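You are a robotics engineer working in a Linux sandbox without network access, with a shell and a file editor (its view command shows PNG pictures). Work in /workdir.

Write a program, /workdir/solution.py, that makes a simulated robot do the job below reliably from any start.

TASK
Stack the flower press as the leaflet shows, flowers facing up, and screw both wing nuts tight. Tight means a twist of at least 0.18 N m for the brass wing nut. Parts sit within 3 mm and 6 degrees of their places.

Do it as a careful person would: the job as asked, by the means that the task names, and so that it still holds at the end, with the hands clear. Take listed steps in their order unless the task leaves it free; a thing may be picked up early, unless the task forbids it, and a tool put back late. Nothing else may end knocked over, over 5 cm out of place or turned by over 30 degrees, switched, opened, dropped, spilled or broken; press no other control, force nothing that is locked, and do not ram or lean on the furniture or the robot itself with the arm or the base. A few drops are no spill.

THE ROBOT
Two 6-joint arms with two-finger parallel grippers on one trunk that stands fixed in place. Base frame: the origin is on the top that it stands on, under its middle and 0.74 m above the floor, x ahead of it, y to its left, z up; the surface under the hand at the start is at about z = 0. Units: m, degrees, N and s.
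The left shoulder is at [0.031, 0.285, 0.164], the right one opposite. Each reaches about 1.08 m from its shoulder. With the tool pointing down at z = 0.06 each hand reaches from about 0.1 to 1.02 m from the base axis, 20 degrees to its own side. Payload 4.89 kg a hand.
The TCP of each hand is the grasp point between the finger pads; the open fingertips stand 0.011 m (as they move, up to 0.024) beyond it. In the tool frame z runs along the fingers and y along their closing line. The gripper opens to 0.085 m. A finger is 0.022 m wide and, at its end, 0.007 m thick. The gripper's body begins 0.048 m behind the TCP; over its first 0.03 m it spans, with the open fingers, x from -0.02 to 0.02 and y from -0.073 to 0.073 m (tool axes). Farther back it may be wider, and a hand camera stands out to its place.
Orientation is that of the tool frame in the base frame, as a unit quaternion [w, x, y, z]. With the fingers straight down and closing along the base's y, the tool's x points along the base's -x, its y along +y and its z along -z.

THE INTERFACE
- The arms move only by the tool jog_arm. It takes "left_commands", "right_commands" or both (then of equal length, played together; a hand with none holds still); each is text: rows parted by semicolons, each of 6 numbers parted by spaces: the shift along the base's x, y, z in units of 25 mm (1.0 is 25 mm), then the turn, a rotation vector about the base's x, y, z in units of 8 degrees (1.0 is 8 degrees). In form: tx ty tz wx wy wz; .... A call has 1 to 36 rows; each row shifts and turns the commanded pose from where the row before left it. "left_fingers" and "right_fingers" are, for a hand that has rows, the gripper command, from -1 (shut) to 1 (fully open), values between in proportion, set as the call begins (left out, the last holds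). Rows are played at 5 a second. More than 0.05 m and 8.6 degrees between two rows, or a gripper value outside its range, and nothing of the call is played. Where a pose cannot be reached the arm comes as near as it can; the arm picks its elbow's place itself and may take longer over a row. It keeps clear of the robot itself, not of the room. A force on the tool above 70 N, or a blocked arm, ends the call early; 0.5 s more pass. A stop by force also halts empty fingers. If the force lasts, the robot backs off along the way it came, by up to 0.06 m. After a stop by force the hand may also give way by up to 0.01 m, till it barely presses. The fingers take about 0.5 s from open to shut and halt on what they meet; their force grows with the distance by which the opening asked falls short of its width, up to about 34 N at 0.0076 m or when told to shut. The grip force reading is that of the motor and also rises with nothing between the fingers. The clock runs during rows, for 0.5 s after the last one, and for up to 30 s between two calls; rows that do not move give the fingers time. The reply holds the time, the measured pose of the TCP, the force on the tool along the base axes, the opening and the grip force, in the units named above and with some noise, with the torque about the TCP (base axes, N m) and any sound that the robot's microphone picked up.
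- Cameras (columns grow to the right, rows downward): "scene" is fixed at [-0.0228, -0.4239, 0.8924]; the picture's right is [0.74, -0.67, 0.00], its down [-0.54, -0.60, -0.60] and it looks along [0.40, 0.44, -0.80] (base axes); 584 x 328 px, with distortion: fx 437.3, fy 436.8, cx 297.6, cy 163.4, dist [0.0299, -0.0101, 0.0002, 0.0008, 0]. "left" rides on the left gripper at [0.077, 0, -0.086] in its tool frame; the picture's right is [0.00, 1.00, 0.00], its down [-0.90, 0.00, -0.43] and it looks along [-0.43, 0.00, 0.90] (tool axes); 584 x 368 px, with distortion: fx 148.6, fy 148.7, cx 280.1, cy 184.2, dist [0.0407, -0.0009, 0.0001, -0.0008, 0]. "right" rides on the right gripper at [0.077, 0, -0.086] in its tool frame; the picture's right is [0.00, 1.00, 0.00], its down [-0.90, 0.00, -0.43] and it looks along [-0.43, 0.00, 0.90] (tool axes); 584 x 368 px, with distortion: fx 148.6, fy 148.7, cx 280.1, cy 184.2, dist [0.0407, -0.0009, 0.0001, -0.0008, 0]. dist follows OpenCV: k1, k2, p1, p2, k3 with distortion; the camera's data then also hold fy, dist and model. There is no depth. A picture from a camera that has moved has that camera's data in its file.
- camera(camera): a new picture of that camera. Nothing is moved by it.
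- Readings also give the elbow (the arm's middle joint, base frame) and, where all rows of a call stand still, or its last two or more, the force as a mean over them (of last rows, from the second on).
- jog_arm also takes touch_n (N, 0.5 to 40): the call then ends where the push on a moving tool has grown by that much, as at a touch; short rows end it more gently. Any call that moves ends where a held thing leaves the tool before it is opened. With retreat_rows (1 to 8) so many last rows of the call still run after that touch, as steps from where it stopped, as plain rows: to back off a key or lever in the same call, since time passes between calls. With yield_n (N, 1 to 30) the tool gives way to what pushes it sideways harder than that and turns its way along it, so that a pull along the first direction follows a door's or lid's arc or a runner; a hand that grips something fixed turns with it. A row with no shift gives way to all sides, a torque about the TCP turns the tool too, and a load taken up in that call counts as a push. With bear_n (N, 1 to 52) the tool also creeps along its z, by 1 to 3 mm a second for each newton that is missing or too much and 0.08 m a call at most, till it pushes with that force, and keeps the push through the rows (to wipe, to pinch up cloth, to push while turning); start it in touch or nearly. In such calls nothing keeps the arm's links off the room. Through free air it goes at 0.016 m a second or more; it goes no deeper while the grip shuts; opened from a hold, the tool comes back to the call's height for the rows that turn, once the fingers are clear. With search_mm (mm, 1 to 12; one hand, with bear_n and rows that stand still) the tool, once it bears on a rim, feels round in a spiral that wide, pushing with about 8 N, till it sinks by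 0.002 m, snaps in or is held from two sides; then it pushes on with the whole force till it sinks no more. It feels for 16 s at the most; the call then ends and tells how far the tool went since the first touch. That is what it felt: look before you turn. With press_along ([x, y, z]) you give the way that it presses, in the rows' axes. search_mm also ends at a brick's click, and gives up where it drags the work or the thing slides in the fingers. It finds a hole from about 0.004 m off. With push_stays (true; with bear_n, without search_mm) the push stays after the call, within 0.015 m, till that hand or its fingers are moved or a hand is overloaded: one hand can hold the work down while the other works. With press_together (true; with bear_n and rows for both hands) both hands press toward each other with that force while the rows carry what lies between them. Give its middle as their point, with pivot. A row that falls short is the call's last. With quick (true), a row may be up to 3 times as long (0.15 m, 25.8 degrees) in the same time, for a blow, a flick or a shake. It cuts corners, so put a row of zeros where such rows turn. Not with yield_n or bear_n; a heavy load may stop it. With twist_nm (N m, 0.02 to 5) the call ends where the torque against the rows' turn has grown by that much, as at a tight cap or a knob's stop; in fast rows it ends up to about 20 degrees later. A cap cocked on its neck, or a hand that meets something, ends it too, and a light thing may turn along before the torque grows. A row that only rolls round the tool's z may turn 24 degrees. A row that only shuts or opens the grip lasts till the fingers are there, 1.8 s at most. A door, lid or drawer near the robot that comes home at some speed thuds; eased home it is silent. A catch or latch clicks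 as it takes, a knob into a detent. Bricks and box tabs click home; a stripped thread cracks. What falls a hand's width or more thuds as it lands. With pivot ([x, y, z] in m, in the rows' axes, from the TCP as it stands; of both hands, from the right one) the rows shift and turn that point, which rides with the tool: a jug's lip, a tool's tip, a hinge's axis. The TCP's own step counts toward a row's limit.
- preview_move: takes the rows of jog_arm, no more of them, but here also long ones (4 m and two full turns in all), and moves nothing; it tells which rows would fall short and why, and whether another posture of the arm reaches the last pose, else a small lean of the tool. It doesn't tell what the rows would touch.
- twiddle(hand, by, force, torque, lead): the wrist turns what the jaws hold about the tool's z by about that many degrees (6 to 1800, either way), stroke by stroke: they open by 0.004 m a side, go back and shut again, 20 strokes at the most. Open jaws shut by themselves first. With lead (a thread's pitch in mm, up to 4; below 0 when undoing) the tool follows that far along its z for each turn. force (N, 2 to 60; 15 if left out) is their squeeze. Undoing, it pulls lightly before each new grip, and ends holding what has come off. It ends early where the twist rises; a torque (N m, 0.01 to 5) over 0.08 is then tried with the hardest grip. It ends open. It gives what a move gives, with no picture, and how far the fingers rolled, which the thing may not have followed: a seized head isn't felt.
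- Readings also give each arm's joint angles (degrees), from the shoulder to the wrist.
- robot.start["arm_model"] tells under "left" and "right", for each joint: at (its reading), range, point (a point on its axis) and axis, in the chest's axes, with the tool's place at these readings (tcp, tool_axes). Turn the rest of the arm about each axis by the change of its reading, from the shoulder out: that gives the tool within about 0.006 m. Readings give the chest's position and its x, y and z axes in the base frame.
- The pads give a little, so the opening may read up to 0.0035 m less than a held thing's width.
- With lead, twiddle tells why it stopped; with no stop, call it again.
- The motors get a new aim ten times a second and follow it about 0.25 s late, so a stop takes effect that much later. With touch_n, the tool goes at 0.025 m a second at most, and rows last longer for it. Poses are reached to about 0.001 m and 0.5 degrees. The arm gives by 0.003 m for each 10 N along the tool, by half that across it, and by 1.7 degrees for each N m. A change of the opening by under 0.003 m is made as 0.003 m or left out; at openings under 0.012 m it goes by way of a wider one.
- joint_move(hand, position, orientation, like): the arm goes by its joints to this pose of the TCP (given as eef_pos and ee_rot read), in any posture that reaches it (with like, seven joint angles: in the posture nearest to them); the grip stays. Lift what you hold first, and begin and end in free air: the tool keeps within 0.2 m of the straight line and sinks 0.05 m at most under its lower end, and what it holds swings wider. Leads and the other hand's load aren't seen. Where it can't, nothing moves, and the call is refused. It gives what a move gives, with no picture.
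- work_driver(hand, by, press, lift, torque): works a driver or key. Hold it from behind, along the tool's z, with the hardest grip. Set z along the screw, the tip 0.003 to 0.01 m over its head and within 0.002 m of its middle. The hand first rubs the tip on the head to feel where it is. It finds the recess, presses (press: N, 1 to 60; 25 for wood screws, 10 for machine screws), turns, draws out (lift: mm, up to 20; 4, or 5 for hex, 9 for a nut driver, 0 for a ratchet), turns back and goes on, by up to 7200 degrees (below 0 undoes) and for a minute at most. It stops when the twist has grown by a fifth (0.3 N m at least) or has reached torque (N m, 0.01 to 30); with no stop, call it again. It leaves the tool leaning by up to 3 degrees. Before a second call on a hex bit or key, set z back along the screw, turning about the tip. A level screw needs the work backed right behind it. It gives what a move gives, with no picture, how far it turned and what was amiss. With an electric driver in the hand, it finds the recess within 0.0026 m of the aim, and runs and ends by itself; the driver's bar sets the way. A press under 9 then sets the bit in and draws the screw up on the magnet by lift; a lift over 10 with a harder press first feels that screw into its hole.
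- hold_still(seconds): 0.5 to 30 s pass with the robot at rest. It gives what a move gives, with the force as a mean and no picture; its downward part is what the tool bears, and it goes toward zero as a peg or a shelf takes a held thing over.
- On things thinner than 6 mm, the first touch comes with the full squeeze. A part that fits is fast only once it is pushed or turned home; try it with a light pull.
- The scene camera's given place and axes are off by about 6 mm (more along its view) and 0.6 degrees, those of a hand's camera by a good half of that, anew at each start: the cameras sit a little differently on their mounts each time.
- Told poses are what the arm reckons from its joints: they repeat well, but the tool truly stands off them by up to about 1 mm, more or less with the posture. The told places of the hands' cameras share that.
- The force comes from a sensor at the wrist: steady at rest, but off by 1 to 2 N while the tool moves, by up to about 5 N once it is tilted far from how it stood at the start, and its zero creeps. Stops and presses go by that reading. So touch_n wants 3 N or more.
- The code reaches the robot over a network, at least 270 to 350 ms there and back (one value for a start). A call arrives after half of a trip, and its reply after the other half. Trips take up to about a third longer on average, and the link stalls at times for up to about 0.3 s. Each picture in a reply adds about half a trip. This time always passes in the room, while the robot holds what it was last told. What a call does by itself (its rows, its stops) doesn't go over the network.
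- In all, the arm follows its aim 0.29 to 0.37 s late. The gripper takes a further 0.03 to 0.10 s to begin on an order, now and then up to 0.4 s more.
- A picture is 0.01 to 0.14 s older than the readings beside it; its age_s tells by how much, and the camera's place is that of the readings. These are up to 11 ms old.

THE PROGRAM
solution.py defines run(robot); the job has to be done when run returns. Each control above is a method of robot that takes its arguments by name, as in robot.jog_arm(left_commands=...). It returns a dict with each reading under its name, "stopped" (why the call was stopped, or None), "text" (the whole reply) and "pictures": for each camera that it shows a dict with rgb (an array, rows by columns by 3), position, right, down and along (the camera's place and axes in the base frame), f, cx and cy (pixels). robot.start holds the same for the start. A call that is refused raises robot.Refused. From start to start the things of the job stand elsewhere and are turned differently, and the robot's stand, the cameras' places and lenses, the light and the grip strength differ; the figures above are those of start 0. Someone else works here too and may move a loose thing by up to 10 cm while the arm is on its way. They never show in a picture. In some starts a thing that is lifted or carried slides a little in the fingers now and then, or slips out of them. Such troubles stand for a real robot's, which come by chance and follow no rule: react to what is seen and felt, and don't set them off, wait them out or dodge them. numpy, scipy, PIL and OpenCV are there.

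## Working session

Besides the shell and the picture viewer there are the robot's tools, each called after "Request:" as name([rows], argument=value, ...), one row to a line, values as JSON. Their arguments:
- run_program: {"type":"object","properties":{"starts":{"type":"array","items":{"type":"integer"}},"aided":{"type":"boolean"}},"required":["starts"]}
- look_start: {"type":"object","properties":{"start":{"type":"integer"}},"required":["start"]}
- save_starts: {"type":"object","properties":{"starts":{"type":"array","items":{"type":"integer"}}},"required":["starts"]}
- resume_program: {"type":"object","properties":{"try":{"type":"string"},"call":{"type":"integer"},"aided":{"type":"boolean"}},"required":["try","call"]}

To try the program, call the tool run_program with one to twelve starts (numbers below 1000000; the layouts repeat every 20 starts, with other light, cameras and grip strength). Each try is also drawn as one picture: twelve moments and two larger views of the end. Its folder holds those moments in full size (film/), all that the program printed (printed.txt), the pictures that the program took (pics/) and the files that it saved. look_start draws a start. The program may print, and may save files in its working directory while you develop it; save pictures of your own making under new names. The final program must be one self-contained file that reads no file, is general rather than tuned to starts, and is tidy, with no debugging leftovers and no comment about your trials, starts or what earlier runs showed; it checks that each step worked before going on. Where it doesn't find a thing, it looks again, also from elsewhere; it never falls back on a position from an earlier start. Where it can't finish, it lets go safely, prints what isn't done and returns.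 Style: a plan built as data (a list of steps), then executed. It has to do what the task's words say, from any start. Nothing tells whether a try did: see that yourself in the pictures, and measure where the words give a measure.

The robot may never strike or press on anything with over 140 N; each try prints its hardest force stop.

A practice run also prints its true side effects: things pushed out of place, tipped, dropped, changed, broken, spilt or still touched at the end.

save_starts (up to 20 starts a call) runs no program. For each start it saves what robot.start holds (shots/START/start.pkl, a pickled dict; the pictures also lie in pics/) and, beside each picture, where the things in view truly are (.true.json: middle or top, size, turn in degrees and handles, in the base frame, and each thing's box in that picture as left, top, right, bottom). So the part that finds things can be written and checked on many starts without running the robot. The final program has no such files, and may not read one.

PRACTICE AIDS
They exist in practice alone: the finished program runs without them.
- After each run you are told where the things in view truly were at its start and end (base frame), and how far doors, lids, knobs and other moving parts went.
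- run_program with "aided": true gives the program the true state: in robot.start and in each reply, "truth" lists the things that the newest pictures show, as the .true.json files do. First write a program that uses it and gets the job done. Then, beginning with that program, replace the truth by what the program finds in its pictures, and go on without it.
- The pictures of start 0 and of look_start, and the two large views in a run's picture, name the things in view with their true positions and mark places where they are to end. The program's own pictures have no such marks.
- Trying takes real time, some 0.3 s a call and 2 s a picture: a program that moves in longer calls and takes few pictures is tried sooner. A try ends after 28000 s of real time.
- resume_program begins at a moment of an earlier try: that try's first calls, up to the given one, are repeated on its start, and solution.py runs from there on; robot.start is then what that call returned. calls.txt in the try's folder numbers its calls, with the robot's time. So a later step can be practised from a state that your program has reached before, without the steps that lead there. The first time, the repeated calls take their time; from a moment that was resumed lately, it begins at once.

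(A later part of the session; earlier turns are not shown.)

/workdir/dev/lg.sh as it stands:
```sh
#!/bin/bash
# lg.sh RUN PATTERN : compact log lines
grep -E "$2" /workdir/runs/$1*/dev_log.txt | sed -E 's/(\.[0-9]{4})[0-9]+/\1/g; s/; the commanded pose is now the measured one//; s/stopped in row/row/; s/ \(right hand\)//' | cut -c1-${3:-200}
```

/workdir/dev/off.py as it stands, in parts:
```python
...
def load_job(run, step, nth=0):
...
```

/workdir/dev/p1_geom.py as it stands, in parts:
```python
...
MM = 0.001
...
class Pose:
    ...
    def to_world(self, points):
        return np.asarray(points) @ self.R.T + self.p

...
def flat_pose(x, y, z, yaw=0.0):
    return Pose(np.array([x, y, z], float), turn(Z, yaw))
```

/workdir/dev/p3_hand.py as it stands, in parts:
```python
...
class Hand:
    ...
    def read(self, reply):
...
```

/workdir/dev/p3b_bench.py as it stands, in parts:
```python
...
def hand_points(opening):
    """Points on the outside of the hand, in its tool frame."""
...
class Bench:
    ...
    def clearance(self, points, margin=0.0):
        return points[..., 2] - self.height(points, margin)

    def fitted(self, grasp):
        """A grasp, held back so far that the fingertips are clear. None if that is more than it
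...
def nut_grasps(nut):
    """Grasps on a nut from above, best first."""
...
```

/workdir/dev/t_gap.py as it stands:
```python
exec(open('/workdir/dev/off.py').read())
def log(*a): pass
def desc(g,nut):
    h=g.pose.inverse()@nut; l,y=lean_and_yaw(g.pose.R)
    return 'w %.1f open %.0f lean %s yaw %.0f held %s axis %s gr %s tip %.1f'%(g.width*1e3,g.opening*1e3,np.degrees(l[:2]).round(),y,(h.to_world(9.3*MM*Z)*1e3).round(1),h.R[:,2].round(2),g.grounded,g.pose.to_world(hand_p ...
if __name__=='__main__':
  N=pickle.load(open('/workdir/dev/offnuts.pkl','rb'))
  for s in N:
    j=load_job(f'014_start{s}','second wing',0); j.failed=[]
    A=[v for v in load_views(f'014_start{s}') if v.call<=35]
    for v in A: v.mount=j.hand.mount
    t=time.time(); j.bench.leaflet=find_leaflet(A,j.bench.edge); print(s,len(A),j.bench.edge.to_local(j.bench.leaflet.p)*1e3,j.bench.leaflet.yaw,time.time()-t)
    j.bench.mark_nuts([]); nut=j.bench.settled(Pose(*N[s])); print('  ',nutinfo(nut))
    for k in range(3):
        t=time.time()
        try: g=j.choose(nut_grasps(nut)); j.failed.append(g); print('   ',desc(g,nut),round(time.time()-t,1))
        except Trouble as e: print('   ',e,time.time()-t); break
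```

Request:
run_program(starts=[41,42,46,48,50,55,61,62,66,68,65,72], aided=true)

```text
start 41: the program ran to its end; ended at 3381 s after 1834 calls; force stops 0; side effects: none; picture: runs/016_start41/film.png
truly, at the start (base frame, m): yellow blotter pad middle [0.22, -0.14, 0.025], turned -90.0 degrees; pink blotter pad middle [0.305, 0.32, 0.025], turned -90.0 degrees; blue blotter pad middle [0.305, -0.14, 0.025], turned -90.0 degrees; white cover pad middle [0.22, 0.32, 0.025], turned -90.0 degrees; flower press top middle [0.37, 0.09, 0.027], turned -90.0 degrees; brass wing nut middle [0.46, 0.146, 0.019], turned 72.0 degrees; brass wing nut middle [0.483, 0.031, 0.01], turned -129.0 degrees; flower press leaflet middle [0.601, 0.09, 0.133], turned -90.0 degrees; grey project board middle [0.32, 0.09, 0.011], turned -90.0 degrees; flower press base middle [0.265, 0.09, 0.045], turned -90.0 degrees
truly, at the end (base frame, m): yellow blotter pad middle [0.265, 0.091, 0.031], turned -90.0 degrees; pink blotter pad middle [0.265, 0.091, 0.039], turned -91.0 degrees; blue blotter pad middle [0.266, 0.091, 0.047], turned -91.0 degrees; white cover pad middle [0.265, 0.091, 0.055], turned -91.0 degrees; flower press top middle [0.266, 0.091, 0.065], turned -91.0 degrees; brass wing nut middle [0.265, 0.019, 0.08], turned -9.0 degrees; brass wing nut middle [0.266, 0.11, 0.08], turned -100.0 degrees; flower press base middle [0.265, 0.091, 0.045], turned -91.0 degrees; grey project board middle [0.32, 0.09, 0.011], turned -90.0 degrees; flower press leaflet middle [0.601, 0.09, 0.133], turned -90.0 degrees
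screw the first wing nut tight: the jaws did not close on the part as expected
screw the first wing nut tight: the part slipped out of the fingers
screw the first wing nut tight: the jaws did not close on the part as expected
nut 1: 0.32 N m after 6.2 turns
screw the second wing nut tight: the nut does not go onto its bolt
screw the second wing nut tight: the nut does not go onto its bolt
screw the second wing nut tight: the nut does not go onto its bolt
screw the second wing nut tight: the nut does not go onto its bolt
screw the second wing nut tight: the nut does not go onto its bolt
screw the second wing nut tight: the nut does not go onto its bolt
screw the second wing nut tight: the jaws did not close on the part as expected
screw the second wing nut tight: the nut does not go onto its bolt
Not done: screw the second wing nut tight; check the second wing nut; check the first wing nut; take the hand away

start 42: the program ran to its end; ended at 1156 s after 631 calls; force stops 0; side effects: none; picture: runs/016_start42/film.png
truly, at the start (base frame, m): yellow blotter pad middle [0.27, -0.24, 0.025], turned -90.0 degrees; pink blotter pad middle [0.355, 0.22, 0.025], turned -90.0 degrees; blue blotter pad middle [0.355, -0.24, 0.025], turned -90.0 degrees; white cover pad middle [0.27, 0.22, 0.025], turned -90.0 degrees; flower press top middle [0.42, -0.01, 0.027], turned -90.0 degrees; brass wing nut middle [0.543, -0.132, 0.007], turned -97.0 degrees; brass wing nut middle [0.498, -0.101, 0.019], turned 108.0 degrees; flower press leaflet middle [0.651, -0.01, 0.133], turned -90.0 degrees; grey project board middle [0.37, -0.01, 0.011], turned -90.0 degrees; flower press base middle [0.315, -0.01, 0.045], turned -90.0 degrees
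truly, at the end (base frame, m): yellow blotter pad middle [0.316, -0.011, 0.031], turned -91.0 degrees; pink blotter pad middle [0.316, -0.011, 0.039], turned -91.0 degrees; blue blotter pad middle [0.316, -0.011, 0.047], turned -91.0 degrees; white cover pad middle [0.316, -0.011, 0.055], turned -91.0 degrees; flower press top middle [0.316, -0.011, 0.065], turned -91.0 degrees; brass wing nut middle [0.316, 0.062, 0.08], turned -12.0 degrees; brass wing nut middle [0.314, -0.082, 0.08], turned -29.0 degrees; flower press base middle [0.315, -0.01, 0.045], turned -91.0 degrees; grey project board middle [0.37, -0.01, 0.011], turned -90.0 degrees; flower press leaflet middle [0.651, -0.01, 0.133], turned -90.0 degrees
nut 1: 0.29 N m after 6.1 turns
nut 2: 0.30 N m after 6.1 turns
nut 2: 0.28 N m after 6.2 turns
nut 1: 0.28 N m after 6.2 turns
Done.

start 46: the program ran to its end; ended at 1101 s after 565 calls; force stops 0; side effects: none; picture: runs/016_start46/film.png
truly, at the start (base frame, m): yellow blotter pad middle [0.22, -0.14, 0.025], turned -90.0 degrees; pink blotter pad middle [0.305, 0.32, 0.025], turned -90.0 degrees; blue blotter pad middle [0.305, -0.14, 0.025], turned -90.0 degrees; white cover pad middle [0.22, 0.32, 0.025], turned -90.0 degrees; flower press top middle [0.37, 0.09, 0.027], turned -90.0 degrees; brass wing nut middle [0.411, -0.046, 0.019], turned -76.0 degrees; brass wing nut middle [0.481, -0.094, 0.009], turned 15.0 degrees; flower press leaflet middle [0.601, 0.09, 0.133], turned -90.0 degrees; grey project board middle [0.32, 0.09, 0.011], turned -90.0 degrees; flower press base middle [0.265, 0.09, 0.045], turned -90.0 degrees
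truly, at the end (base frame, m): yellow blotter pad middle [0.266, 0.09, 0.031], turned -91.0 degrees; pink blotter pad middle [0.265, 0.089, 0.039], turned -91.0 degrees; blue blotter pad middle [0.264, 0.089, 0.047], turned -91.0 degrees; white cover pad middle [0.264, 0.09, 0.055], turned -91.0 degrees; flower press top middle [0.264, 0.09, 0.065], turned -91.0 degrees; brass wing nut middle [0.264, 0.018, 0.08], turned 173.0 degrees; brass wing nut middle [0.483, -0.123, 0.008], turned 38.0 degrees; flower press leaflet middle [0.601, 0.09, 0.133], turned -90.0 degrees; grey project board middle [0.319, 0.09, 0.011], turned -90.0 degrees; flower press base middle [0.265, 0.09, 0.045], turned -91.0 degrees
nut 1: 0.29 N m after 6.1 turns
screw the second wing nut tight: the jaws did not close on the part as expected
screw the second wing nut tight: the jaws did not close on the part as expected
screw the second wing nut tight: the jaws did not close on the part as expected
screw the second wing nut tight: the jaws did not close on the part as expected
screw the second wing nut tight: there is no room for the fingers
screw the second wing nut tight: there is no room for the fingers
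screw the second wing nut tight: there is no room for the fingers
screw the second wing nut tight: there is no room for the fingers
Not done: screw the second wing nut tight; check the second wing nut; check the first wing nut; take the hand away

start 48: the program ran to its end; ended at 1146 s after 657 calls; force stops 0; side effects: none; picture: runs/016_start48/film.png
truly, at the start (base frame, m): yellow blotter pad middle [0.22, -0.14, 0.025], turned -90.0 degrees; pink blotter pad middle [0.305, 0.32, 0.025], turned -90.0 degrees; blue blotter pad middle [0.305, -0.14, 0.025], turned -90.0 degrees; white cover pad middle [0.22, 0.32, 0.025], turned -90.0 degrees; flower press top middle [0.37, 0.09, 0.027], turned -90.0 degrees; brass wing nut middle [0.481, 0.254, 0.012], turned 139.0 degrees; brass wing nut middle [0.369, -0.046, 0.019], turned -115.0 degrees; flower press leaflet middle [0.601, 0.09, 0.133], turned -90.0 degrees
truly, at the end (base frame, m): yellow blotter pad middle [0.266, 0.091, 0.031], turned -91.0 degrees; pink blotter pad middle [0.266, 0.09, 0.039], turned -91.0 degrees; blue blotter pad middle [0.266, 0.09, 0.047], turned -91.0 degrees; white cover pad middle [0.266, 0.09, 0.055], turned -91.0 degrees; flower press top middle [0.266, 0.09, 0.065], turned -91.0 degrees; brass wing nut middle [0.266, 0.162, 0.08], turned -169.0 degrees; brass wing nut middle [0.264, 0.018, 0.08], turned 163.0 degrees; flower press base middle [0.265, 0.09, 0.045], turned -91.0 degrees; grey project board middle [0.32, 0.09, 0.011], turned -90.0 degrees; flower press leaflet middle [0.601, 0.09, 0.133], turned -90.0 degrees
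stack the wooden top: the part slipped out of the fingers
nut 1: 0.31 N m after 6.2 turns
nut 2: 0.29 N m after 6.2 turns
nut 2: 0.31 N m after 6.2 turns
nut 1: 0.35 N m after 6.2 turns
Done.

start 50: the program ran to its end; ended at 1266 s after 677 calls; force stops 0; side effects: none; picture: runs/016_start50/film.png
truly, at the start (base frame, m): yellow blotter pad middle [0.27, -0.24, 0.025], turned -90.0 degrees; pink blotter pad middle [0.355, 0.22, 0.025], turned -90.0 degrees; blue blotter pad middle [0.355, -0.24, 0.025], turned -90.0 degrees; white cover pad middle [0.27, 0.22, 0.025], turned -90.0 degrees; flower press top middle [0.42, -0.01, 0.027], turned -90.0 degrees; brass wing nut middle [0.488, 0.048, 0.019], turned 22.0 degrees; brass wing nut middle [0.504, -0.192, 0.019], turned 11.0 degrees; flower press leaflet middle [0.651, -0.01, 0.133], turned -90.0 degrees; grey project board middle [0.37, -0.01, 0.011], turned -90.0 degrees; flower press base middle [0.315, -0.01, 0.045], turned -90.0 degrees
truly, at the end (base frame, m): yellow blotter pad middle [0.316, -0.01, 0.031], turned -91.0 degrees; pink blotter pad middle [0.315, -0.01, 0.039], turned -90.0 degrees; blue blotter pad middle [0.315, -0.01, 0.047], turned -91.0 degrees; white cover pad middle [0.316, -0.009, 0.055], turned -91.0 degrees; flower press top middle [0.315, -0.01, 0.065], turned -91.0 degrees; brass wing nut middle [0.314, -0.081, 0.08], turned -19.0 degrees; brass wing nut middle [0.316, 0.063, 0.08], turned 161.0 degrees; flower press base middle [0.315, -0.009, 0.045], turned -91.0 degrees; grey project board middle [0.37, -0.01, 0.011], turned -90.0 degrees; flower press leaflet middle [0.651, -0.01, 0.133], turned -90.0 degrees
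nut 1: 0.29 N m after 6.1 turns
screw the second wing nut tight: the part slipped out of the fingers
nut 2: 0.31 N m after 6.2 turns
nut 2: 0.41 N m after 6.2 turns
nut 1: 0.31 N m after 6.2 turns
Done.

start 55: the program ran to its end; ended at 1116 s after 644 calls; force stops 0; side effects: none; picture: runs/016_start55/film.png
truly, at the start (base frame, m): yellow blotter pad middle [0.27, -0.14, 0.025], turned -90.0 degrees; pink blotter pad middle [0.355, 0.32, 0.025], turned -90.0 degrees; blue blotter pad middle [0.355, -0.14, 0.025], turned -90.0 degrees; white cover pad middle [0.27, 0.32, 0.025], turned -90.0 degrees; flower press top middle [0.42, 0.09, 0.027], turned -90.0 degrees; brass wing nut middle [0.511, 0.271, 0.019], turned 72.0 degrees; brass wing nut middle [0.511, 0.003, 0.019], turned 117.0 degrees; flower press leaflet middle [0.646, 0.134, 0.133], turned -90.0 degrees; grey project board middle [0.37, 0.09, 0.011], turned -90.0 degrees; flower press base middle [0.315, 0.09, 0.045], turned -90.0 degrees
truly, at the end (base frame, m): yellow blotter pad middle [0.315, 0.091, 0.031], turned -90.0 degrees; pink blotter pad middle [0.314, 0.09, 0.039], turned -91.0 degrees; blue blotter pad middle [0.315, 0.09, 0.047], turned -91.0 degrees; white cover pad middle [0.316, 0.09, 0.055], turned -91.0 degrees; flower press top middle [0.315, 0.09, 0.065], turned -91.0 degrees; brass wing nut middle [0.314, 0.018, 0.08], turned -14.0 degrees; brass wing nut middle [0.316, 0.162, 0.08], turned 166.0 degrees; flower press base middle [0.315, 0.09, 0.045], turned -91.0 degrees; grey project board middle [0.37, 0.09, 0.011], turned -90.0 degrees; flower press leaflet middle [0.646, 0.134, 0.133], turned -90.0 degrees
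nut 1: 0.28 N m after 6.1 turns
nut 2: 0.30 N m after 6.1 turns
nut 2: 0.33 N m after 6.2 turns
nut 1: 0.28 N m after 6.2 turns
Done.

start 61: the program ran to its end; ended at 508 s after 289 calls; force stops 0; side effects: none; picture: runs/016_start61/film.png
truly, at the start (base frame, m): yellow blotter pad middle [0.22, -0.14, 0.025], turned -90.0 degrees; pink blotter pad middle [0.305, 0.32, 0.025], turned -90.0 degrees; blue blotter pad middle [0.305, -0.14, 0.025], turned -90.0 degrees; white cover pad middle [0.22, 0.32, 0.025], turned -90.0 degrees; flower press top middle [0.37, 0.09, 0.027], turned -90.0 degrees; brass wing nut middle [0.46, 0.146, 0.019], turned 72.0 degrees; brass wing nut middle [0.483, 0.031, 0.01], turned -129.0 degrees; flower press leaflet middle [0.601, 0.09, 0.133], turned -90.0 degrees; grey project board middle [0.32, 0.09, 0.011], turned -90.0 degrees; flower press base middle [0.265, 0.09, 0.045], turned -90.0 degrees
truly, at the end (base frame, m): yellow blotter pad middle [0.265, 0.09, 0.031], turned -90.0 degrees; pink blotter pad middle [0.265, 0.091, 0.039], turned -90.0 degrees; blue blotter pad middle [0.265, 0.09, 0.047], turned -90.0 degrees; white cover pad middle [0.22, 0.142, 0.034], turned -90.0 degrees; flower press top middle [0.37, 0.09, 0.027], turned -90.0 degrees; brass wing nut middle [0.459, 0.143, 0.018], turned 72.0 degrees; brass wing nut middle [0.483, 0.031, 0.01], turned -129.0 degrees; flower press base middle [0.265, 0.09, 0.045], turned -90.0 degrees; grey project board middle [0.32, 0.09, 0.011], turned -90.0 degrees; flower press leaflet middle [0.601, 0.09, 0.133], turned -90.0 degrees
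stack the white pad: the part slipped out of the fingers
stack the white pad: the white pad is not in sight with its face up
stack the white pad: there is no room for the fingers
stack the white pad: there is no room for the fingers
stack the white pad: there is no room for the fingers
stack the white pad: there is no room for the fingers
stack the white pad: there is no room for the fingers
stack the white pad: there is no room for the fingers
Not done: stack the white pad; stack the wooden top; screw the first wing nut tight; screw the second wing nut tight; check the second wing nut; check the first wing nut; take the hand away

start 62: the program ran to its end; ended at 1277 s after 651 calls; force stops 0; side effects: none; picture: runs/016_start62/film.png
truly, at the start (base frame, m): yellow blotter pad middle [0.27, -0.24, 0.025], turned -90.0 degrees; pink blotter pad middle [0.355, 0.22, 0.025], turned -90.0 degrees; blue blotter pad middle [0.355, -0.24, 0.025], turned -90.0 degrees; white cover pad middle [0.27, 0.22, 0.025], turned -90.0 degrees; flower press top middle [0.42, -0.01, 0.027], turned -90.0 degrees; brass wing nut middle [0.543, -0.132, 0.007], turned -97.0 degrees; brass wing nut middle [0.498, -0.101, 0.019], turned 108.0 degrees; flower press leaflet middle [0.651, -0.01, 0.133], turned -90.0 degrees; grey project board middle [0.37, -0.01, 0.011], turned -90.0 degrees; flower press base middle [0.315, -0.01, 0.045], turned -90.0 degrees
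truly, at the end (base frame, m): yellow blotter pad middle [0.315, -0.01, 0.031], turned -90.0 degrees; pink blotter pad middle [0.315, -0.011, 0.039], turned -90.0 degrees; blue blotter pad middle [0.316, -0.01, 0.047], turned -90.0 degrees; white cover pad middle [0.315, -0.01, 0.055], turned -90.0 degrees; flower press top middle [0.316, -0.01, 0.065], turned -90.0 degrees; brass wing nut middle [0.316, 0.063, 0.08], turned -8.0 degrees; brass wing nut middle [0.314, -0.081, 0.08], turned -20.0 degrees; flower press base middle [0.315, -0.009, 0.045], turned -91.0 degrees; grey project board middle [0.37, -0.01, 0.011], turned -90.0 degrees; flower press leaflet middle [0.652, -0.009, 0.133], turned -90.0 degrees
nut 1: 0.32 N m after 6.1 turns
screw the second wing nut tight: the fingers met something on their way down
nut 2: 0.28 N m after 6.1 turns
nut 2: 0.29 N m after 6.2 turns
nut 1: 0.28 N m after 6.2 turns
Done.

start 66: the program ran to its end; ended at 1154 s after 628 calls; force stops 0; side effects: none; picture: runs/016_start66/film.png
truly, at the start (base frame, m): yellow blotter pad middle [0.22, -0.14, 0.025], turned -90.0 degrees; pink blotter pad middle [0.305, 0.32, 0.025], turned -90.0 degrees; blue blotter pad middle [0.305, -0.14, 0.025], turned -90.0 degrees; white cover pad middle [0.22, 0.32, 0.025], turned -90.0 degrees; flower press top middle [0.37, 0.09, 0.027], turned -90.0 degrees; brass wing nut middle [0.411, -0.047, 0.019], turned -76.0 degrees; brass wing nut middle [0.481, -0.094, 0.009], turned 15.0 degrees; flower press leaflet middle [0.601, 0.09, 0.133], turned -90.0 degrees; grey project board middle [0.32, 0.09, 0.011], turned -90.0 degrees; flower press base middle [0.265, 0.09, 0.045], turned -90.0 degrees
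truly, at the end (base frame, m): yellow blotter pad middle [0.264, 0.093, 0.059], turned -90.0 degrees; pink blotter pad middle [0.305, 0.32, 0.025], turned -90.0 degrees; blue blotter pad middle [0.305, -0.14, 0.025], turned -90.0 degrees; white cover pad middle [0.22, 0.32, 0.025], turned -90.0 degrees; flower press top middle [0.37, 0.09, 0.027], turned -90.0 degrees; brass wing nut middle [0.41, -0.044, 0.018], turned -76.0 degrees; brass wing nut middle [0.481, -0.094, 0.009], turned 15.0 degrees; flower press base middle [0.265, 0.09, 0.045], turned -90.0 degrees; grey project board middle [0.32, 0.09, 0.011], turned -90.0 degrees; flower press leaflet middle [0.601, 0.09, 0.133], turned -90.0 degrees
stack the yellow pad: the part slipped out of the fingers
stack the yellow pad: the yellow pad is not in sight with its face up
stack the yellow pad: the yellow pad is not in sight with its face up
stack the yellow pad: the yellow pad is not in sight with its face up
stack the yellow pad: the yellow pad is not in sight with its face up
stack the yellow pad: the yellow pad is not in sight with its face up
stack the yellow pad: the yellow pad is not in sight with its face up
stack the yellow pad: the yellow pad is not in sight with its face up
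Not done: stack the yellow pad; stack the pink pad; stack the blue pad; stack the white pad; stack the wooden top; screw the first wing nut tight; screw the second wing nut tight; check the second wing nut; check the first wing nut; take the hand away

start 68: the program ran to its end; ended at 1429 s after 771 calls; force stops 0; side effects: none; picture: runs/016_start68/film.png
truly, at the start (base frame, m): yellow blotter pad middle [0.22, -0.14, 0.025], turned -90.0 degrees; pink blotter pad middle [0.305, 0.32, 0.025], turned -90.0 degrees; blue blotter pad middle [0.305, -0.14, 0.025], turned -90.0 degrees; white cover pad middle [0.22, 0.32, 0.025], turned -90.0 degrees; flower press top middle [0.37, 0.09, 0.027], turned -90.0 degrees; brass wing nut middle [0.481, 0.254, 0.012], turned 139.0 degrees; brass wing nut middle [0.369, -0.046, 0.019], turned -115.0 degrees; flower press leaflet middle [0.601, 0.09, 0.133], turned -90.0 degrees; grey project board middle [0.32, 0.09, 0.011], turned -90.0 degrees; flower press base middle [0.265, 0.09, 0.045], turned -90.0 degrees
truly, at the end (base frame, m): yellow blotter pad middle [0.264, 0.092, 0.031], turned -90.0 degrees; pink blotter pad middle [0.265, 0.091, 0.039], turned -90.0 degrees; blue blotter pad middle [0.264, 0.092, 0.047], turned -91.0 degrees; white cover pad middle [0.264, 0.091, 0.055], turned -90.0 degrees; flower press top middle [0.264, 0.092, 0.065], turned -90.0 degrees; brass wing nut middle [0.266, 0.163, 0.08], turned -3.0 degrees; brass wing nut middle [0.264, 0.019, 0.08], turned -10.0 degrees; flower press base middle [0.265, 0.091, 0.045], turned -91.0 degrees; grey project board middle [0.32, 0.09, 0.011], turned -90.0 degrees; flower press leaflet middle [0.601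, 0.09, 0.133], turned -90.0 degrees
nut 1: 0.31 N m after 6.2 turns
nut 2: 0.31 N m after 6.2 turns
nut 2: 0.30 N m after 6.2 turns
nut 1: 0.32 N m after 6.2 turns
Done.

start 65: the program ran to its end; ended at 1124 s after 603 calls; force stops 0; side effects: none; picture: runs/016_start65/film.png
truly, at the start (base frame, m): yellow blotter pad middle [0.22, -0.14, 0.025], turned -90.0 degrees; pink blotter pad middle [0.305, 0.32, 0.025], turned -90.0 degrees; blue blotter pad middle [0.305, -0.14, 0.025], turned -90.0 degrees; white cover pad middle [0.22, 0.32, 0.025], turned -90.0 degrees; flower press top middle [0.37, 0.09, 0.027], turned -90.0 degrees; brass wing nut middle [0.442, 0.279, 0.019], turned 165.0 degrees; brass wing nut middle [0.457, 0.162, 0.019], turned 39.0 degrees; flower press leaflet middle [0.603, 0.094, 0.133], turned -90.0 degrees; grey project board middle [0.32, 0.09, 0.011], turned -90.0 degrees
truly, at the end (base frame, m): yellow blotter pad middle [0.265, 0.09, 0.031], turned -91.0 degrees; pink blotter pad middle [0.265, 0.09, 0.039], turned -91.0 degrees; blue blotter pad middle [0.265, 0.091, 0.047], turned -91.0 degrees; white cover pad middle [0.265, 0.09, 0.055], turned -91.0 degrees; flower press top middle [0.265, 0.091, 0.065], turned -91.0 degrees; brass wing nut middle [0.264, 0.018, 0.08], turned 175.0 degrees; brass wing nut middle [0.265, 0.162, 0.08], turned 0.0 degrees; flower press base middle [0.265, 0.09, 0.045], turned -91.0 degrees; grey project board middle [0.32, 0.09, 0.011], turned -90.0 degrees; flower press leaflet middle [0.603, 0.094, 0.133], turned -90.0 degrees
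nut 1: 0.30 N m after 6.1 turns
nut 2: 0.30 N m after 6.2 turns
nut 2: 0.34 N m after 6.3 turns
nut 1: 0.29 N m after 6.2 turns
Done.

start 72: the program ran to its end; ended at 1120 s after 621 calls; force stops 0; side effects: none; picture: runs/016_start72/film.png
truly, at the start (base frame, m): yellow blotter pad middle [0.27, -0.19, 0.025], turned -90.0 degrees; pink blotter pad middle [0.355, 0.27, 0.025], turned -90.0 degrees; blue blotter pad middle [0.355, -0.19, 0.025], turned -90.0 degrees; white cover pad middle [0.27, 0.27, 0.025], turned -90.0 degrees; flower press top middle [0.42, 0.04, 0.027], turned -90.0 degrees; brass wing nut middle [0.486, 0.22, 0.019], turned -112.0 degrees; brass wing nut middle [0.429, 0.195, 0.019], turned -31.0 degrees; flower press leaflet middle [0.648, 0.051, 0.133], turned -90.0 degrees; grey project board middle [0.37, 0.04, 0.011], turned -90.0 degrees
truly, at the end (base frame, m): yellow blotter pad middle [0.316, 0.041, 0.031], turned -90.0 degrees; pink blotter pad middle [0.316, 0.041, 0.039], turned -91.0 degrees; blue blotter pad middle [0.316, 0.041, 0.047], turned -91.0 degrees; white cover pad middle [0.316, 0.04, 0.055], turned -90.0 degrees; flower press top middle [0.316, 0.041, 0.065], turned -91.0 degrees; brass wing nut middle [0.316, 0.113, 0.08], turned 168.0 degrees; brass wing nut middle [0.314, -0.031, 0.08], turned -11.0 degrees; flower press base middle [0.315, 0.041, 0.045], turned -91.0 degrees; grey project board middle [0.37, 0.04, 0.011], turned -90.0 degrees; flower press leaflet middle [0.648, 0.051, 0.133], turned -90.0 degrees
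stack the yellow pad: the part slipped out of the fingers
nut 1: 0.30 N m after 6.2 turns
nut 2: 0.32 N m after 6.1 turns
nut 2: 0.28 N m after 6.2 turns
nut 1: 0.36 N m after 6.3 turns
Done.
```

```bash
cd /workdir
dev/lg.sh 016_start41 "STEP|TROUBLE|grasp|took|set down|nut c|TEXT|in hand|bolt|first turn|searched" 230 | sed -n 18,95p
```

```text
#217 bolt ([0.2647 0.0191 0.0790] [0.2650 0.0183 0.0790])
#244 nut c [461.6 148.4  19. ] axis head -20 tilt 101.0 roll -17.3 span 74 low 10.8 0.7793 (((0.461 0.148 0.018) 72 90) ((0.483 0.031 0.01) -129 0))
#244 grasp 0.0346 ([-0.0238 -0.0656 0.0000] 160.1) [0.4643 0.1474 0.0352] True
#255    took 0.0346 0.0262 True [-0.3295 -1.76 -0.5476] [1.70 3.30 6.70]
#255 TROUBLE screw the first wing nut tight the jaws did not close on the part as expected
#258 STEP screw the first wing nut tight 455.5
#265 bolt ([0.2648 0.0190 0.0790] [0.2652 0.0187 0.0790])
#274 nut c [462.6 146.3  18.7] axis head -12 tilt 98.9 roll -17.2 span 81 low 10.9 0.7788 (((0.462 0.146 0.018) 80 90) ((0.483 0.031 0.01) -129 0))
#274 grasp 0.0346 ([-0.0141 -0.0684 0.0000] 168.3) [0.4614 0.1465 0.0352] True
#285 TROUBLE screw the first wing nut tight the part slipped out of the fingers
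#288 STEP screw the first wing nut tight 517.3
#295 bolt ([0.2647 0.0188 0.0790] [0.2653 0.0185 0.0790])
#304 nut c [465.4 144.6  18.6] axis head -2 tilt 95.6 roll -17.6 span 90 low 11.0 0.7841 (((0.465 0.144 0.018) 89 90) ((0.483 0.031 0.01) -129 0))
#304 grasp 0.0346 ([-0.0027 -0.0698 0.0000] 177.8) [0.4642 0.1446 0.0351] True
#312    took 0.0346 0.0277 True [0.8499 -0.6277 -0.4087] [0.2000 1.70 5.90]
#312 TROUBLE screw the first wing nut tight the jaws did not close on the part as expected
#315 STEP screw the first wing nut tight 576.7
#322 bolt ([0.2647 0.0189 0.0790] [0.2653 0.0186 0.0790])
#331 nut c [483.  144.7   7.7] axis head -166 tilt 90.7 roll 21.4 span 105 low -0.3 0.793 (((0.483 0.144 0.007) 103 90) ((0.483 0.031 0.01) -129 0))
#331 grasp 0.0346 ([0.0698 -0.0020 0.0000] -1.642) [0.4831 0.1420 0.0249] True
#342    took 0.0346 0.0334 True [-0.3542 0.2160 0.1596] [0.9000 -1.10 4.50]
#345 set down True [-0.2162 0.3181 2.09] 0.0334 [1.60 0.7000 3.50]
#357 nut c [260.7 114.2  83.4] axis head -32 tilt 0.7 roll 0.7 span 150 low 73.9 0.717 (((0.261 0.114 0.08) 150 0) ((0.483 0.031 0.01) -129 0))
#357 grasp 0.015 ([0.0000 -0.0000 0.0000] -29.6) [0.2607 0.1142 0.0980] False
#371    took 0.015 0.0152 False [-0.2745 -0.1022 0.4652] [-0.3000 -0.4000 0.2000]
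#373 in hand [-1.57 0.1882 -0.0068] [-10.50 5.37 -1.75] 0.7698 0.0152 (((0.26 0.114 0.08) 150 0) ((0.483 0.031 0.01) -129 0))
#376 in hand [-0.9076 -0.0523 -0.0309] [-4.54 9.44 -2.03] 0.7945 0.0152 (((0.264 0.019 0.099) 19 0) ((0.483 0.031 0.01) -129 0))
#380 over bolt [0.4261 0.0692 1.90]
#381 on bolt [0.5261 -0.3308 -1.80] [-0.5000 0.0000 0.5000]
#382 first turn True 299.8 [0.4261 -0.2308 -2.90] [-1.10 -0.6000 5.30] [-0.0400 0.0000 0.0400]
#387 on bolt? 0 [0.0414 0.2363 -2.84] 79.64 0.7715 (((0.265 0.018 0.085) 80 0) ((0.483 0.031 0.01) -129 0))
#478 STEP screw the second wing nut tight 889.8
#485 bolt ([0.2658 0.1629 0.0790] [0.2665 0.1626 0.0790])
#512 nut c [482.9  31.6  11.3] axis head 86 tilt 5.1 roll -4.1 span 50 low 1.3 0.7598 (((0.264 0.019 0.08) -10 0) ((0.483 0.031 0.01) -129 0))
#512 grasp 0.0346 ([0.0532 -0.0452 0.0000] -40.36) [0.4820 0.0304 0.0360] True
#520    took 0.0346 0.0346 True [0.2457 -0.0261 0.2072] [-1.00 -0.4000 5.40]
#523 set down True [-0.1541 0.0895 0.2667] 0.0346 [0.3000 0.3000 0.4000]
#535 nut c [265.8 110.7  83.4] axis head 116 tilt 1.4 roll 0.8 span -9 low 73.8 0.7439 (((0.264 0.019 0.08) -10 0) ((0.266 0.11 0.08) -9 0))
#535 grasp 0.0346 ([0.0000 -0.0000 0.0000] 81.25) [0.2658 0.1106 0.1047] False
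#549    took 0.0346 0.0346 False [0.1275 -0.7573 -0.6738] [0.3000 0.4000 -0.6000]
#552 set down True [-0.2747 0.7730 -0.0995] 0.0346 [0.0000 0.4000 0.7000]
#564 nut c [264.8 111.1  83.1] axis head 12 tilt 0.2 roll 0.2 span 169 low 73.7 0.7438 (((0.264 0.019 0.08) -10 0) ((0.265 0.111 0.08) -10 0))
#564 grasp 0.0346 ([0.0000 -0.0000 0.0000] -100.7) [0.2648 0.1111 0.1047] False
#578    took 0.0346 0.0346 False [0.0510 -0.6082 -0.2738] [-0.5000 0.2000 -0.2000]
#581 set down True [0.4110 0.1915 0.0987] 0.0346 [0.2000 0.4000 0.6000]
#593 nut c [265.3 110.   83.2] axis head 157 tilt 1.2 roll 1.1 span -9 low 73.6 0.7546 (((0.264 0.019 0.08) -10 0) ((0.265 0.11 0.08) 171 0))
#593 grasp 0.0346 ([0.0000 -0.0000 0.0000] 80.85) [0.2653 0.1100 0.1047] False
#600    took 0.0346 0.0346 False [-0.0728 -0.2660 -0.7738] [0.2000 -0.9000 2.50]
#603 set down True [0.2114 -0.2826 -0.2000] 0.0346 [-0.2000 0.4000 0.8000]
#615 nut c [265.  110.   83.4] axis head 140 tilt 1.7 roll 1.4 span -7 low 73.7 0.7397 (((0.264 0.019 0.08) -10 0) ((0.265 0.11 0.08) -7 0))
#615 grasp 0.0346 ([0.0000 -0.0000 0.0000] 83.12) [0.2650 0.1100 0.1047] False
#625    took 0.0346 0.0346 False [-0.1166 -0.2120 0.0262] [-0.6000 0.1000 0.0000]
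#628 set down True [-0.3174 -0.3691 -0.0005] 0.0346 [0.1000 0.2000 0.9000]
#640 nut c [264.6 110.2  83.6] axis head 133 tilt 1.0 roll -0.8 span 169 low 74.1 0.7504 (((0.264 0.019 0.08) -10 0) ((0.265 0.11 0.08) -10 0))
#640 grasp 0.0346 ([0.0000 -0.0000 0.0000] -100.7) [0.2646 0.1101 0.1047] False
#654    took 0.0346 0.0346 False [0.3130 -0.2834 -0.0738] [0.0000 0.1000 -0.3000]
#657 set down True [0.4485 0.2380 -0.1992] 0.0346 [0.3000 0.6000 0.5000]
#660 TROUBLE screw the second wing nut tight the nut does not go onto its bolt
#663 STEP screw the second wing nut tight 1234
#670 bolt ([0.2659 0.1630 0.0790] [0.2665 0.1627 0.0790])
#679 nut c [265.6 110.4  83.2] axis head -178 tilt 0.8 roll 0.8 span -9 low 73.7 0.7581 (((0.264 0.019 0.08) -10 0) ((0.266 0.11 0.08) -9 0))
#679 grasp 0.0346 ([0.0000 -0.0000 0.0000] 80.83) [0.2656 0.1104 0.1047] False
#693    took 0.0346 0.0346 False [-0.3169 0.1275 0.3262] [-0.3000 -0.2000 -0.3000]
#696 set down True [-0.2420 0.4578 0.2997] 0.0346 [0.3000 -0.4000 1.10]
#708 nut c [264.3 111.   83.4] axis head 99 tilt 2.4 roll -0.8 span 169 low 73.7 0.7472 (((0.264 0.019 0.08) -10 0) ((0.264 0.111 0.08) 170 0))
#708 grasp 0.0346 ([0.0000 -0.0000 0.0000] -100.8) [0.2643 0.1109 0.1047] False
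#719    took 0.0346 0.0346 False [-0.3546 0.9555 -0.5738] [-0.1000 0.2000 -0.1000]
#722 set down True [0.2642 -0.7068 0.0064] 0.0346 [0.4000 0.3000 0.8000]
#734 nut c [264.9 110.1  83.4] axis head 151 tilt 2.5 roll -2.3 span 170 low 73.7 0.7555 (((0.264 0.019 0.08) -10 0) ((0.265 0.11 0.08) 171 0))
#734 grasp 0.0346 ([0.0000 -0.0000 0.0000] -99.8) [0.2649 0.1101 0.1047] False
#744    took 0.0346 0.0346 False [-0.0429 -0.1424 0.0262] [0.2000 0.0000 0.6000]
#747 set down True [-0.4047 0.4032 0.1000] 0.0346 [0.0000 0.6000 0.9000]
#759 nut c [264.6 110.8  83.1] axis head 100 tilt 2.8 roll -1.0 span 170 low 73.3 0.7533 (((0.264 0.019 0.08) -10 0) ((0.264 0.111 0.08) -10 0))
#759 grasp 0.0346 ([0.0000 -0.0000 0.0000] -100.2) [0.2646 0.1108 0.1047] False
#773    took 0.0346 0.0346 False [-0.2249 0.8847 -0.5738] [0.2000 0.0000 0.4000]
#776 set down True [0.4638 -0.0753 0.0996] 0.0346 [-0.2000 0.1000 0.7000]
#788 nut c [265.  110.7  83.3] axis head 97 tilt 0.8 roll -0.2 span 170 low 73.8 0.7554 (((0.264 0.019 0.08) -10 0) ((0.265 0.11 0.08) 171 0))
#788 grasp 0.0346 ([0.0000 -0.0000 0.0000] -99.75) [0.2650 0.1107 0.1047] False
```

```bash
cd /workdir && dev/lg.sh 016_start41 "brass" 400 | head -3; cat > /tmp/a.py <<'E'
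exec(open('/workdir/dev/t_gap.py').read().split("if __name__")[0])
j=load_job('016_start41','second wing',1); j.failed=[]
for k,(p,s) in j.bench.blocks.items(): print(k if not isinstance(k,tuple) else (getattr(k[0],'name',k[0]),k[1]),p.p*1e3,s)
nut=flat_pose(0.265,0.11,0.071,-9)
for g,_ in zip(nut_grasps(nut),range(3)):
    pts=g.pose.to_world(np.vstack([hand_points(g.opening),hand_points(g.width)])); c=j.bench.clearance(pts,1.2*MM)
    print(desc(g,nut),j.bench.fitted(g) is not None,c.min(),pts[c.argmin()])
E
python3 /tmp/a.py
```

```text
#226 brass ([0.2740 0.1280 0.0780] [0.4620 0.1480 0.0180] [0.4840 0.0320 0.0070] [0.5240 0.0600 0.0473] [0.5240 -0.0840 0.0474] [0.5400 -0.4100 0.0789]) ([0.2740 0.1280 0.0780] [0.4620 0.1480 0.0180] [0.4840 0.0320 0.0070])
#494 brass ([0.2660 0.0200 0.0970] [0.2760 0.1360 0.0780] [0.4820 0.0320 0.0070] [0.5280 -0.0560 0.0552] [0.5260 0.0600 0.0512] [0.5240 -0.0840 0.0474] [0.5380 -0.4180 0.0750] [0.5320 -0.0200 0.0630] [0.5480 -0.3700 0.0946]) ([0.2760 0.1360 0.0780] [0.4820 0.0320 0.0070])
board [319.89  90.44  11.  ] (0.3, 0.68)
press [264.89  90.45  71.  ] (0.18, 0.052000000000000005)
('bolt', 0) [264.87  18.45  79.  ] (0.01, 0.01)
('bolt', 1) [264.91 162.45  79.  ] (0.01, 0.01)
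cleats [264.89  90.45  27.  ] (0.18, 0.07200000000000001)
('yellow pad', -1) [ 220.33 -184.62   21.  ] (0.012, 0.042)
('yellow pad', 1) [220.24 -94.62  21.  ] (0.012, 0.042)
('pink pad', -1) [304.78 275.27  21.  ] (0.012, 0.042)
('pink pad', 1) [304.73 365.27  21.  ] (0.012, 0.042)
('blue pad', -1) [ 305.19 -184.55   21.  ] (0.012, 0.042)
('blue pad', 1) [305.08 -94.55  21.  ] (0.012, 0.042)
('white pad', -1) [219.65 275.47  21.  ] (0.012, 0.042)
('white pad', 1) [219.54 365.47  21.  ] (0.012, 0.042)
('wooden top', -1) [369.95  45.44  21.  ] (0.012, 0.042)
('wooden top', 1) [369.82 135.44  21.  ] (0.012, 0.042)
('wings', 0) [265.    18.79  90.  ] (0.036000000000000004, 0.036000000000000004)
('nut', 0) [276. 136.  86.] (0.03, 0.03)
('nut', 1) [482.  32.  15.] (0.03, 0.03)
w 15.0 open 25 lean [ 0. -0.] yaw 171 held [ 0.   0.  17.7] axis [ 0.  0. -1.] gr False tip 73.5 False -0.012500000000000011 [0.26 0.12 0.07]
w 15.0 open 25 lean [ 0. -0.] yaw -9 held [ 0.   0.  17.7] axis [ 0.  0. -1.] gr False tip 73.5 False -0.012500000000000011 [0.28 0.12 0.07]
w 15.0 open 25 lean [ 4. -1.] yaw 171 held [ 0.  -0.  17.8] axis [ 0.   -0.07 -1.  ] gr False tip 72.6 False -0.011592883418018632 [0.26 0.12 0.07]
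```

```bash
cd /workdir && dev/lg.sh 016_start46 "STEP|TROUBLE|grasp|took|felt|close|set down|nut c|TEXT|in hand" 230 | sed -n '/second wing/,$p' | head -50; echo; dev/lg.sh 016_start62 "STEP|TROUBLE|grasp|took|felt|close|set down|nut c|TEXT|in hand" 230 | sed -n '/second wing/,$p' | head -24;  echo; dev/lg.sh 016_start42 "STEP|TROUBLE|grasp|took|felt|close|set down|nut c|TEXT|in hand" 230 | sed -n '/second wing/,$p' | head -14
```

```text
#368 STEP screw the second wing nut tight 667.9
#393 nut c [482.9 -94.3   8.5] axis head -73 tilt 86.9 roll 22.8 span -164 low 0.5 0.7528 (((0.264 0.018 0.08) 173 0) ((0.483 -0.094 0.008) 16 85))
#393 grasp 0.0186 ([0.0000 -0.0000 0.0000] 9.387) [0.4877 -0.0939 0.0250] False
#396 close [0.3091 0.9044 -0.0023] 1.923 0.7295
#399    felt False [0.0521 -0.0674 -0.1524]
#400    took 0.0186 0.0144 False [-0.5717 0.6404 -1.35] [3.10 2.30 3.00]
#400 TROUBLE screw the second wing nut tight the jaws did not close on the part as expected
#403 STEP screw the second wing nut tight 736.8
#419 nut c [ 481.1 -100.7    8.6] axis head -56 tilt 98.5 roll 17.7 span -144 low 0.6 0.7694 (((0.264 0.018 0.08) 173 0) ((0.481 -0.101 0.009) 38 102))
#419 grasp 0.0186 ([-0.0698 0.0024 0.0000] -2.009) [0.4842 -0.1017 0.0255] False
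#422 close [0.6962 -0.0443 0.0044] 0.8032 0.7365
#425    felt False [-0.2895 -0.1793 -0.1629]
#426    took 0.0186 0.0149 False [-2.16 0.5640 -0.5156] [7.40 2.40 0.3000]
#426 TROUBLE screw the second wing nut tight the jaws did not close on the part as expected
#429 STEP screw the second wing nut tight 793.5
#445 nut c [ 478.7 -108.1    9.3] axis head -74 tilt 91.8 roll 25.1 span -163 low 0.1 0.7578 (((0.264 0.018 0.08) 173 0) ((0.479 -0.108 0.009) 17 92))
#445 grasp 0.0186 ([0.0000 -0.0000 0.0000] 8.046) [0.4857 -0.1076 0.0252] False
#448 close [0.4773 0.4283 0.0005] 1.166 0.7617
#454    felt False [0.1677 0.7023 0.4207]
#459    took 0.0186 0.0144 False [-1.05 -0.6819 -0.7793] [3.20 -0.1000 1.40]
#459 TROUBLE screw the second wing nut tight the jaws did not close on the part as expected
#462 STEP screw the second wing nut tight 856.5
#478 nut c [ 479.8 -115.7    8.9] axis head -62 tilt 96.0 roll 20.8 span -149 low 0.4 0.76 (((0.264 0.018 0.08) 173 0) ((0.48 -0.116 0.009) 31 98))
#478 grasp 0.0186 ([0.0300 -0.1364 0.0000] 12.4) [0.4844 -0.1157 0.0257] True
#481 close [1.26 -0.5460 0.0007] 0.5673 0.7063
#484    felt True [-0.1368 -0.0650 1.24]
#486    took 0.0186 0.0144 True [-0.4056 -0.4010 0.2680] [-1.60 -1.30 9.30]
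#486 TROUBLE screw the second wing nut tight the jaws did not close on the part as expected
#489 STEP screw the second wing nut tight 913.8
#505 nut c [ 482.5 -122.6    7.7] axis head -50 tilt 84.6 roll 23.2 span -142 low -0.5 0.7367 (((0.264 0.018 0.08) 173 0) ((0.483 -0.123 0.008) 38 85))
#505 TROUBLE screw the second wing nut tight there is no room for the fingers
#508 STEP screw the second wing nut tight 959.7
#524 nut c [ 482.6 -122.7    8.3] axis head -51 tilt 84.8 roll 23.0 span -143 low 0.1 0.74 (((0.264 0.018 0.08) 173 0) ((0.483 -0.123 0.008) 38 85))
#524 TROUBLE screw the second wing nut tight there is no room for the fingers
#527 STEP screw the second wing nut tight 1008
#543 nut c [ 482.4 -122.7    8.1] axis head -49 tilt 82.9 roll 22.1 span -141 low -0.4 0.7377 (((0.264 0.018 0.08) 173 0) ((0.483 -0.123 0.008) 38 85))
#543 TROUBLE screw the second wing nut tight there is no room for the fingers
#546 STEP screw the second wing nut tight 1053
#562 nut c [ 482.5 -122.8    8.2] axis head -50 tilt 85.7 roll 23.7 span -142 low 0.1 0.739 (((0.264 0.018 0.08) 173 0) ((0.483 -0.123 0.008) 38 85))
#562 TROUBLE screw the second wing nut tight there is no room for the fingers

#402 STEP screw the second wing nut tight 775.8
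#427 nut c [ 542.8 -131.6    7.3] axis head -7 tilt 94.3 roll 17.1 span -96 low -0.1 0.7775 (((0.543 -0.132 0.007) -97 90) ((0.314 -0.081 0.08) -19 0))
#427 grasp 0.0346 ([-0.0693 0.0088 0.0000] -7.276) [0.5411 -0.1301 0.0257] True
#430 close [0.4103 0.5243 -0.0084] 0.6587 0.837
#436    felt True [0.4168 -0.3110 -5.25]
#436 TROUBLE screw the second wing nut tight the fingers met something on their way down
#439 STEP screw the second wing nut tight 852.1
#455 nut c [ 543.  -131.2    7. ] axis head -9 tilt 93.5 roll 17.2 span -98 low -0.4 0.7759 (((0.543 -0.132 0.007) -97 90) ((0.314 -0.081 0.08) -19 0))
#455 grasp 0.0346 ([-0.0698 0.0011 0.0000] -0.8665) [0.5429 -0.1309 0.0249] True
#458 close [0.5506 -0.0365 -0.0090] 0.2219 0.8396
#461    felt True [-0.1878 0.4968 1.11]
#463    took 0.0346 0.034 True [-0.9786 1.03 -0.0295] [-0.1000 1.00 4.90]
#466 set down True [0.4500 0.3427 -0.2032] 0.034 [-0.5000 -0.1000 1.10]
#478 nut c [ 425.5 -138.9   18.6] axis head 176 tilt 90.1 roll -21.3 span -94 low 10.7 0.8082 (((0.426 -0.139 0.018) 85 90) ((0.314 -0.081 0.08) -19 0))
#478 grasp 0.0346 ([0.0696 -0.0048 0.0000] -3.981) [0.4213 -0.1398 0.0360] True
#481 close [0.2009 0.3085 0.0008] 2.345 0.8435
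#486    felt True [-0.2272 0.3340 0.9850]
#488    took 0.0346 0.034 True [0.2299 -0.2698 0.5418] [0.3000 0.4000 2.90]
#491 set down True [0.2965 0.3687 0.3813] 0.034 [2.20 -1.40 1.60]
#503 nut c [313.6  12.6  83. ] axis head 176 tilt 2.9 roll -2.8 span 158 low 73.2 0.7419 (((0.314 0.012 0.08) 158 0) ((0.314 -0.081 0.08) -19 0))
#503 grasp 0.015 ([0.0000 -0.0000 0.0000] -22.19) [0.3137 0.0126 0.0980] False
#506 close [1.55 -0.6025 -0.0051] 0.1621 0.7875
#509    felt False [-0.0495 -0.2627 -0.2348]
#510    took 0.015 0.0152 False [-0.0495 -0.2627 -0.3348] [-0.2000 -0.4000 0.1000]

#393 STEP screw the second wing nut tight 715.6
#418 nut c [ 543.1 -132.5    7. ] axis head -8 tilt 92.0 roll 18.5 span -98 low -0.4 0.7855 (((0.543 -0.132 0.007) -97 90) ((0.315 -0.083 0.08) -24 0))
#418 grasp 0.0346 ([-0.0698 0.0005 0.0000] -0.4337) [0.5411 -0.1322 0.0250] True
#421 close [0.5561 0.7014 -0.0080] 1.406 0.8476
#424    felt True [0.3438 0.2784 1.32]
#426    took 0.0346 0.0341 True [-0.0516 0.8381 0.6794] [-0.3000 1.10 4.50]
#429 set down True [0.3031 0.2176 0.2870] 0.0341 [-0.4000 -0.4000 0.8000]
#441 nut c [ 426.3 -139.7   18.2] axis head 177 tilt 89.4 roll 21.2 span 86 low 10.4 0.809 (((0.426 -0.14 0.018) 85 90) ((0.315 -0.083 0.08) -24 0))
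#441 grasp 0.0346 ([0.0697 -0.0043 0.0000] -3.497) [0.4221 -0.1407 0.0360] True
#444 close [-0.0128 0.4054 0.0019] 1.307 0.8543
#450    felt True [0.0273 0.2836 1.29]
#452    took 0.0346 0.0341 True [-0.4086 -0.2477 0.6478] [-1.70 -0.2000 5.30]
#455 set down True [-0.8890 -0.5876 0.7731] 0.0341 [1.20 1.50 0.1000]
#467 nut c [313.   10.8  83. ] axis head 100 tilt 1.9 roll -1.1 span 155 low 73.3 0.7565 (((0.313 0.011 0.08) 155 0) ((0.315 -0.083 0.08) -24 0))
```

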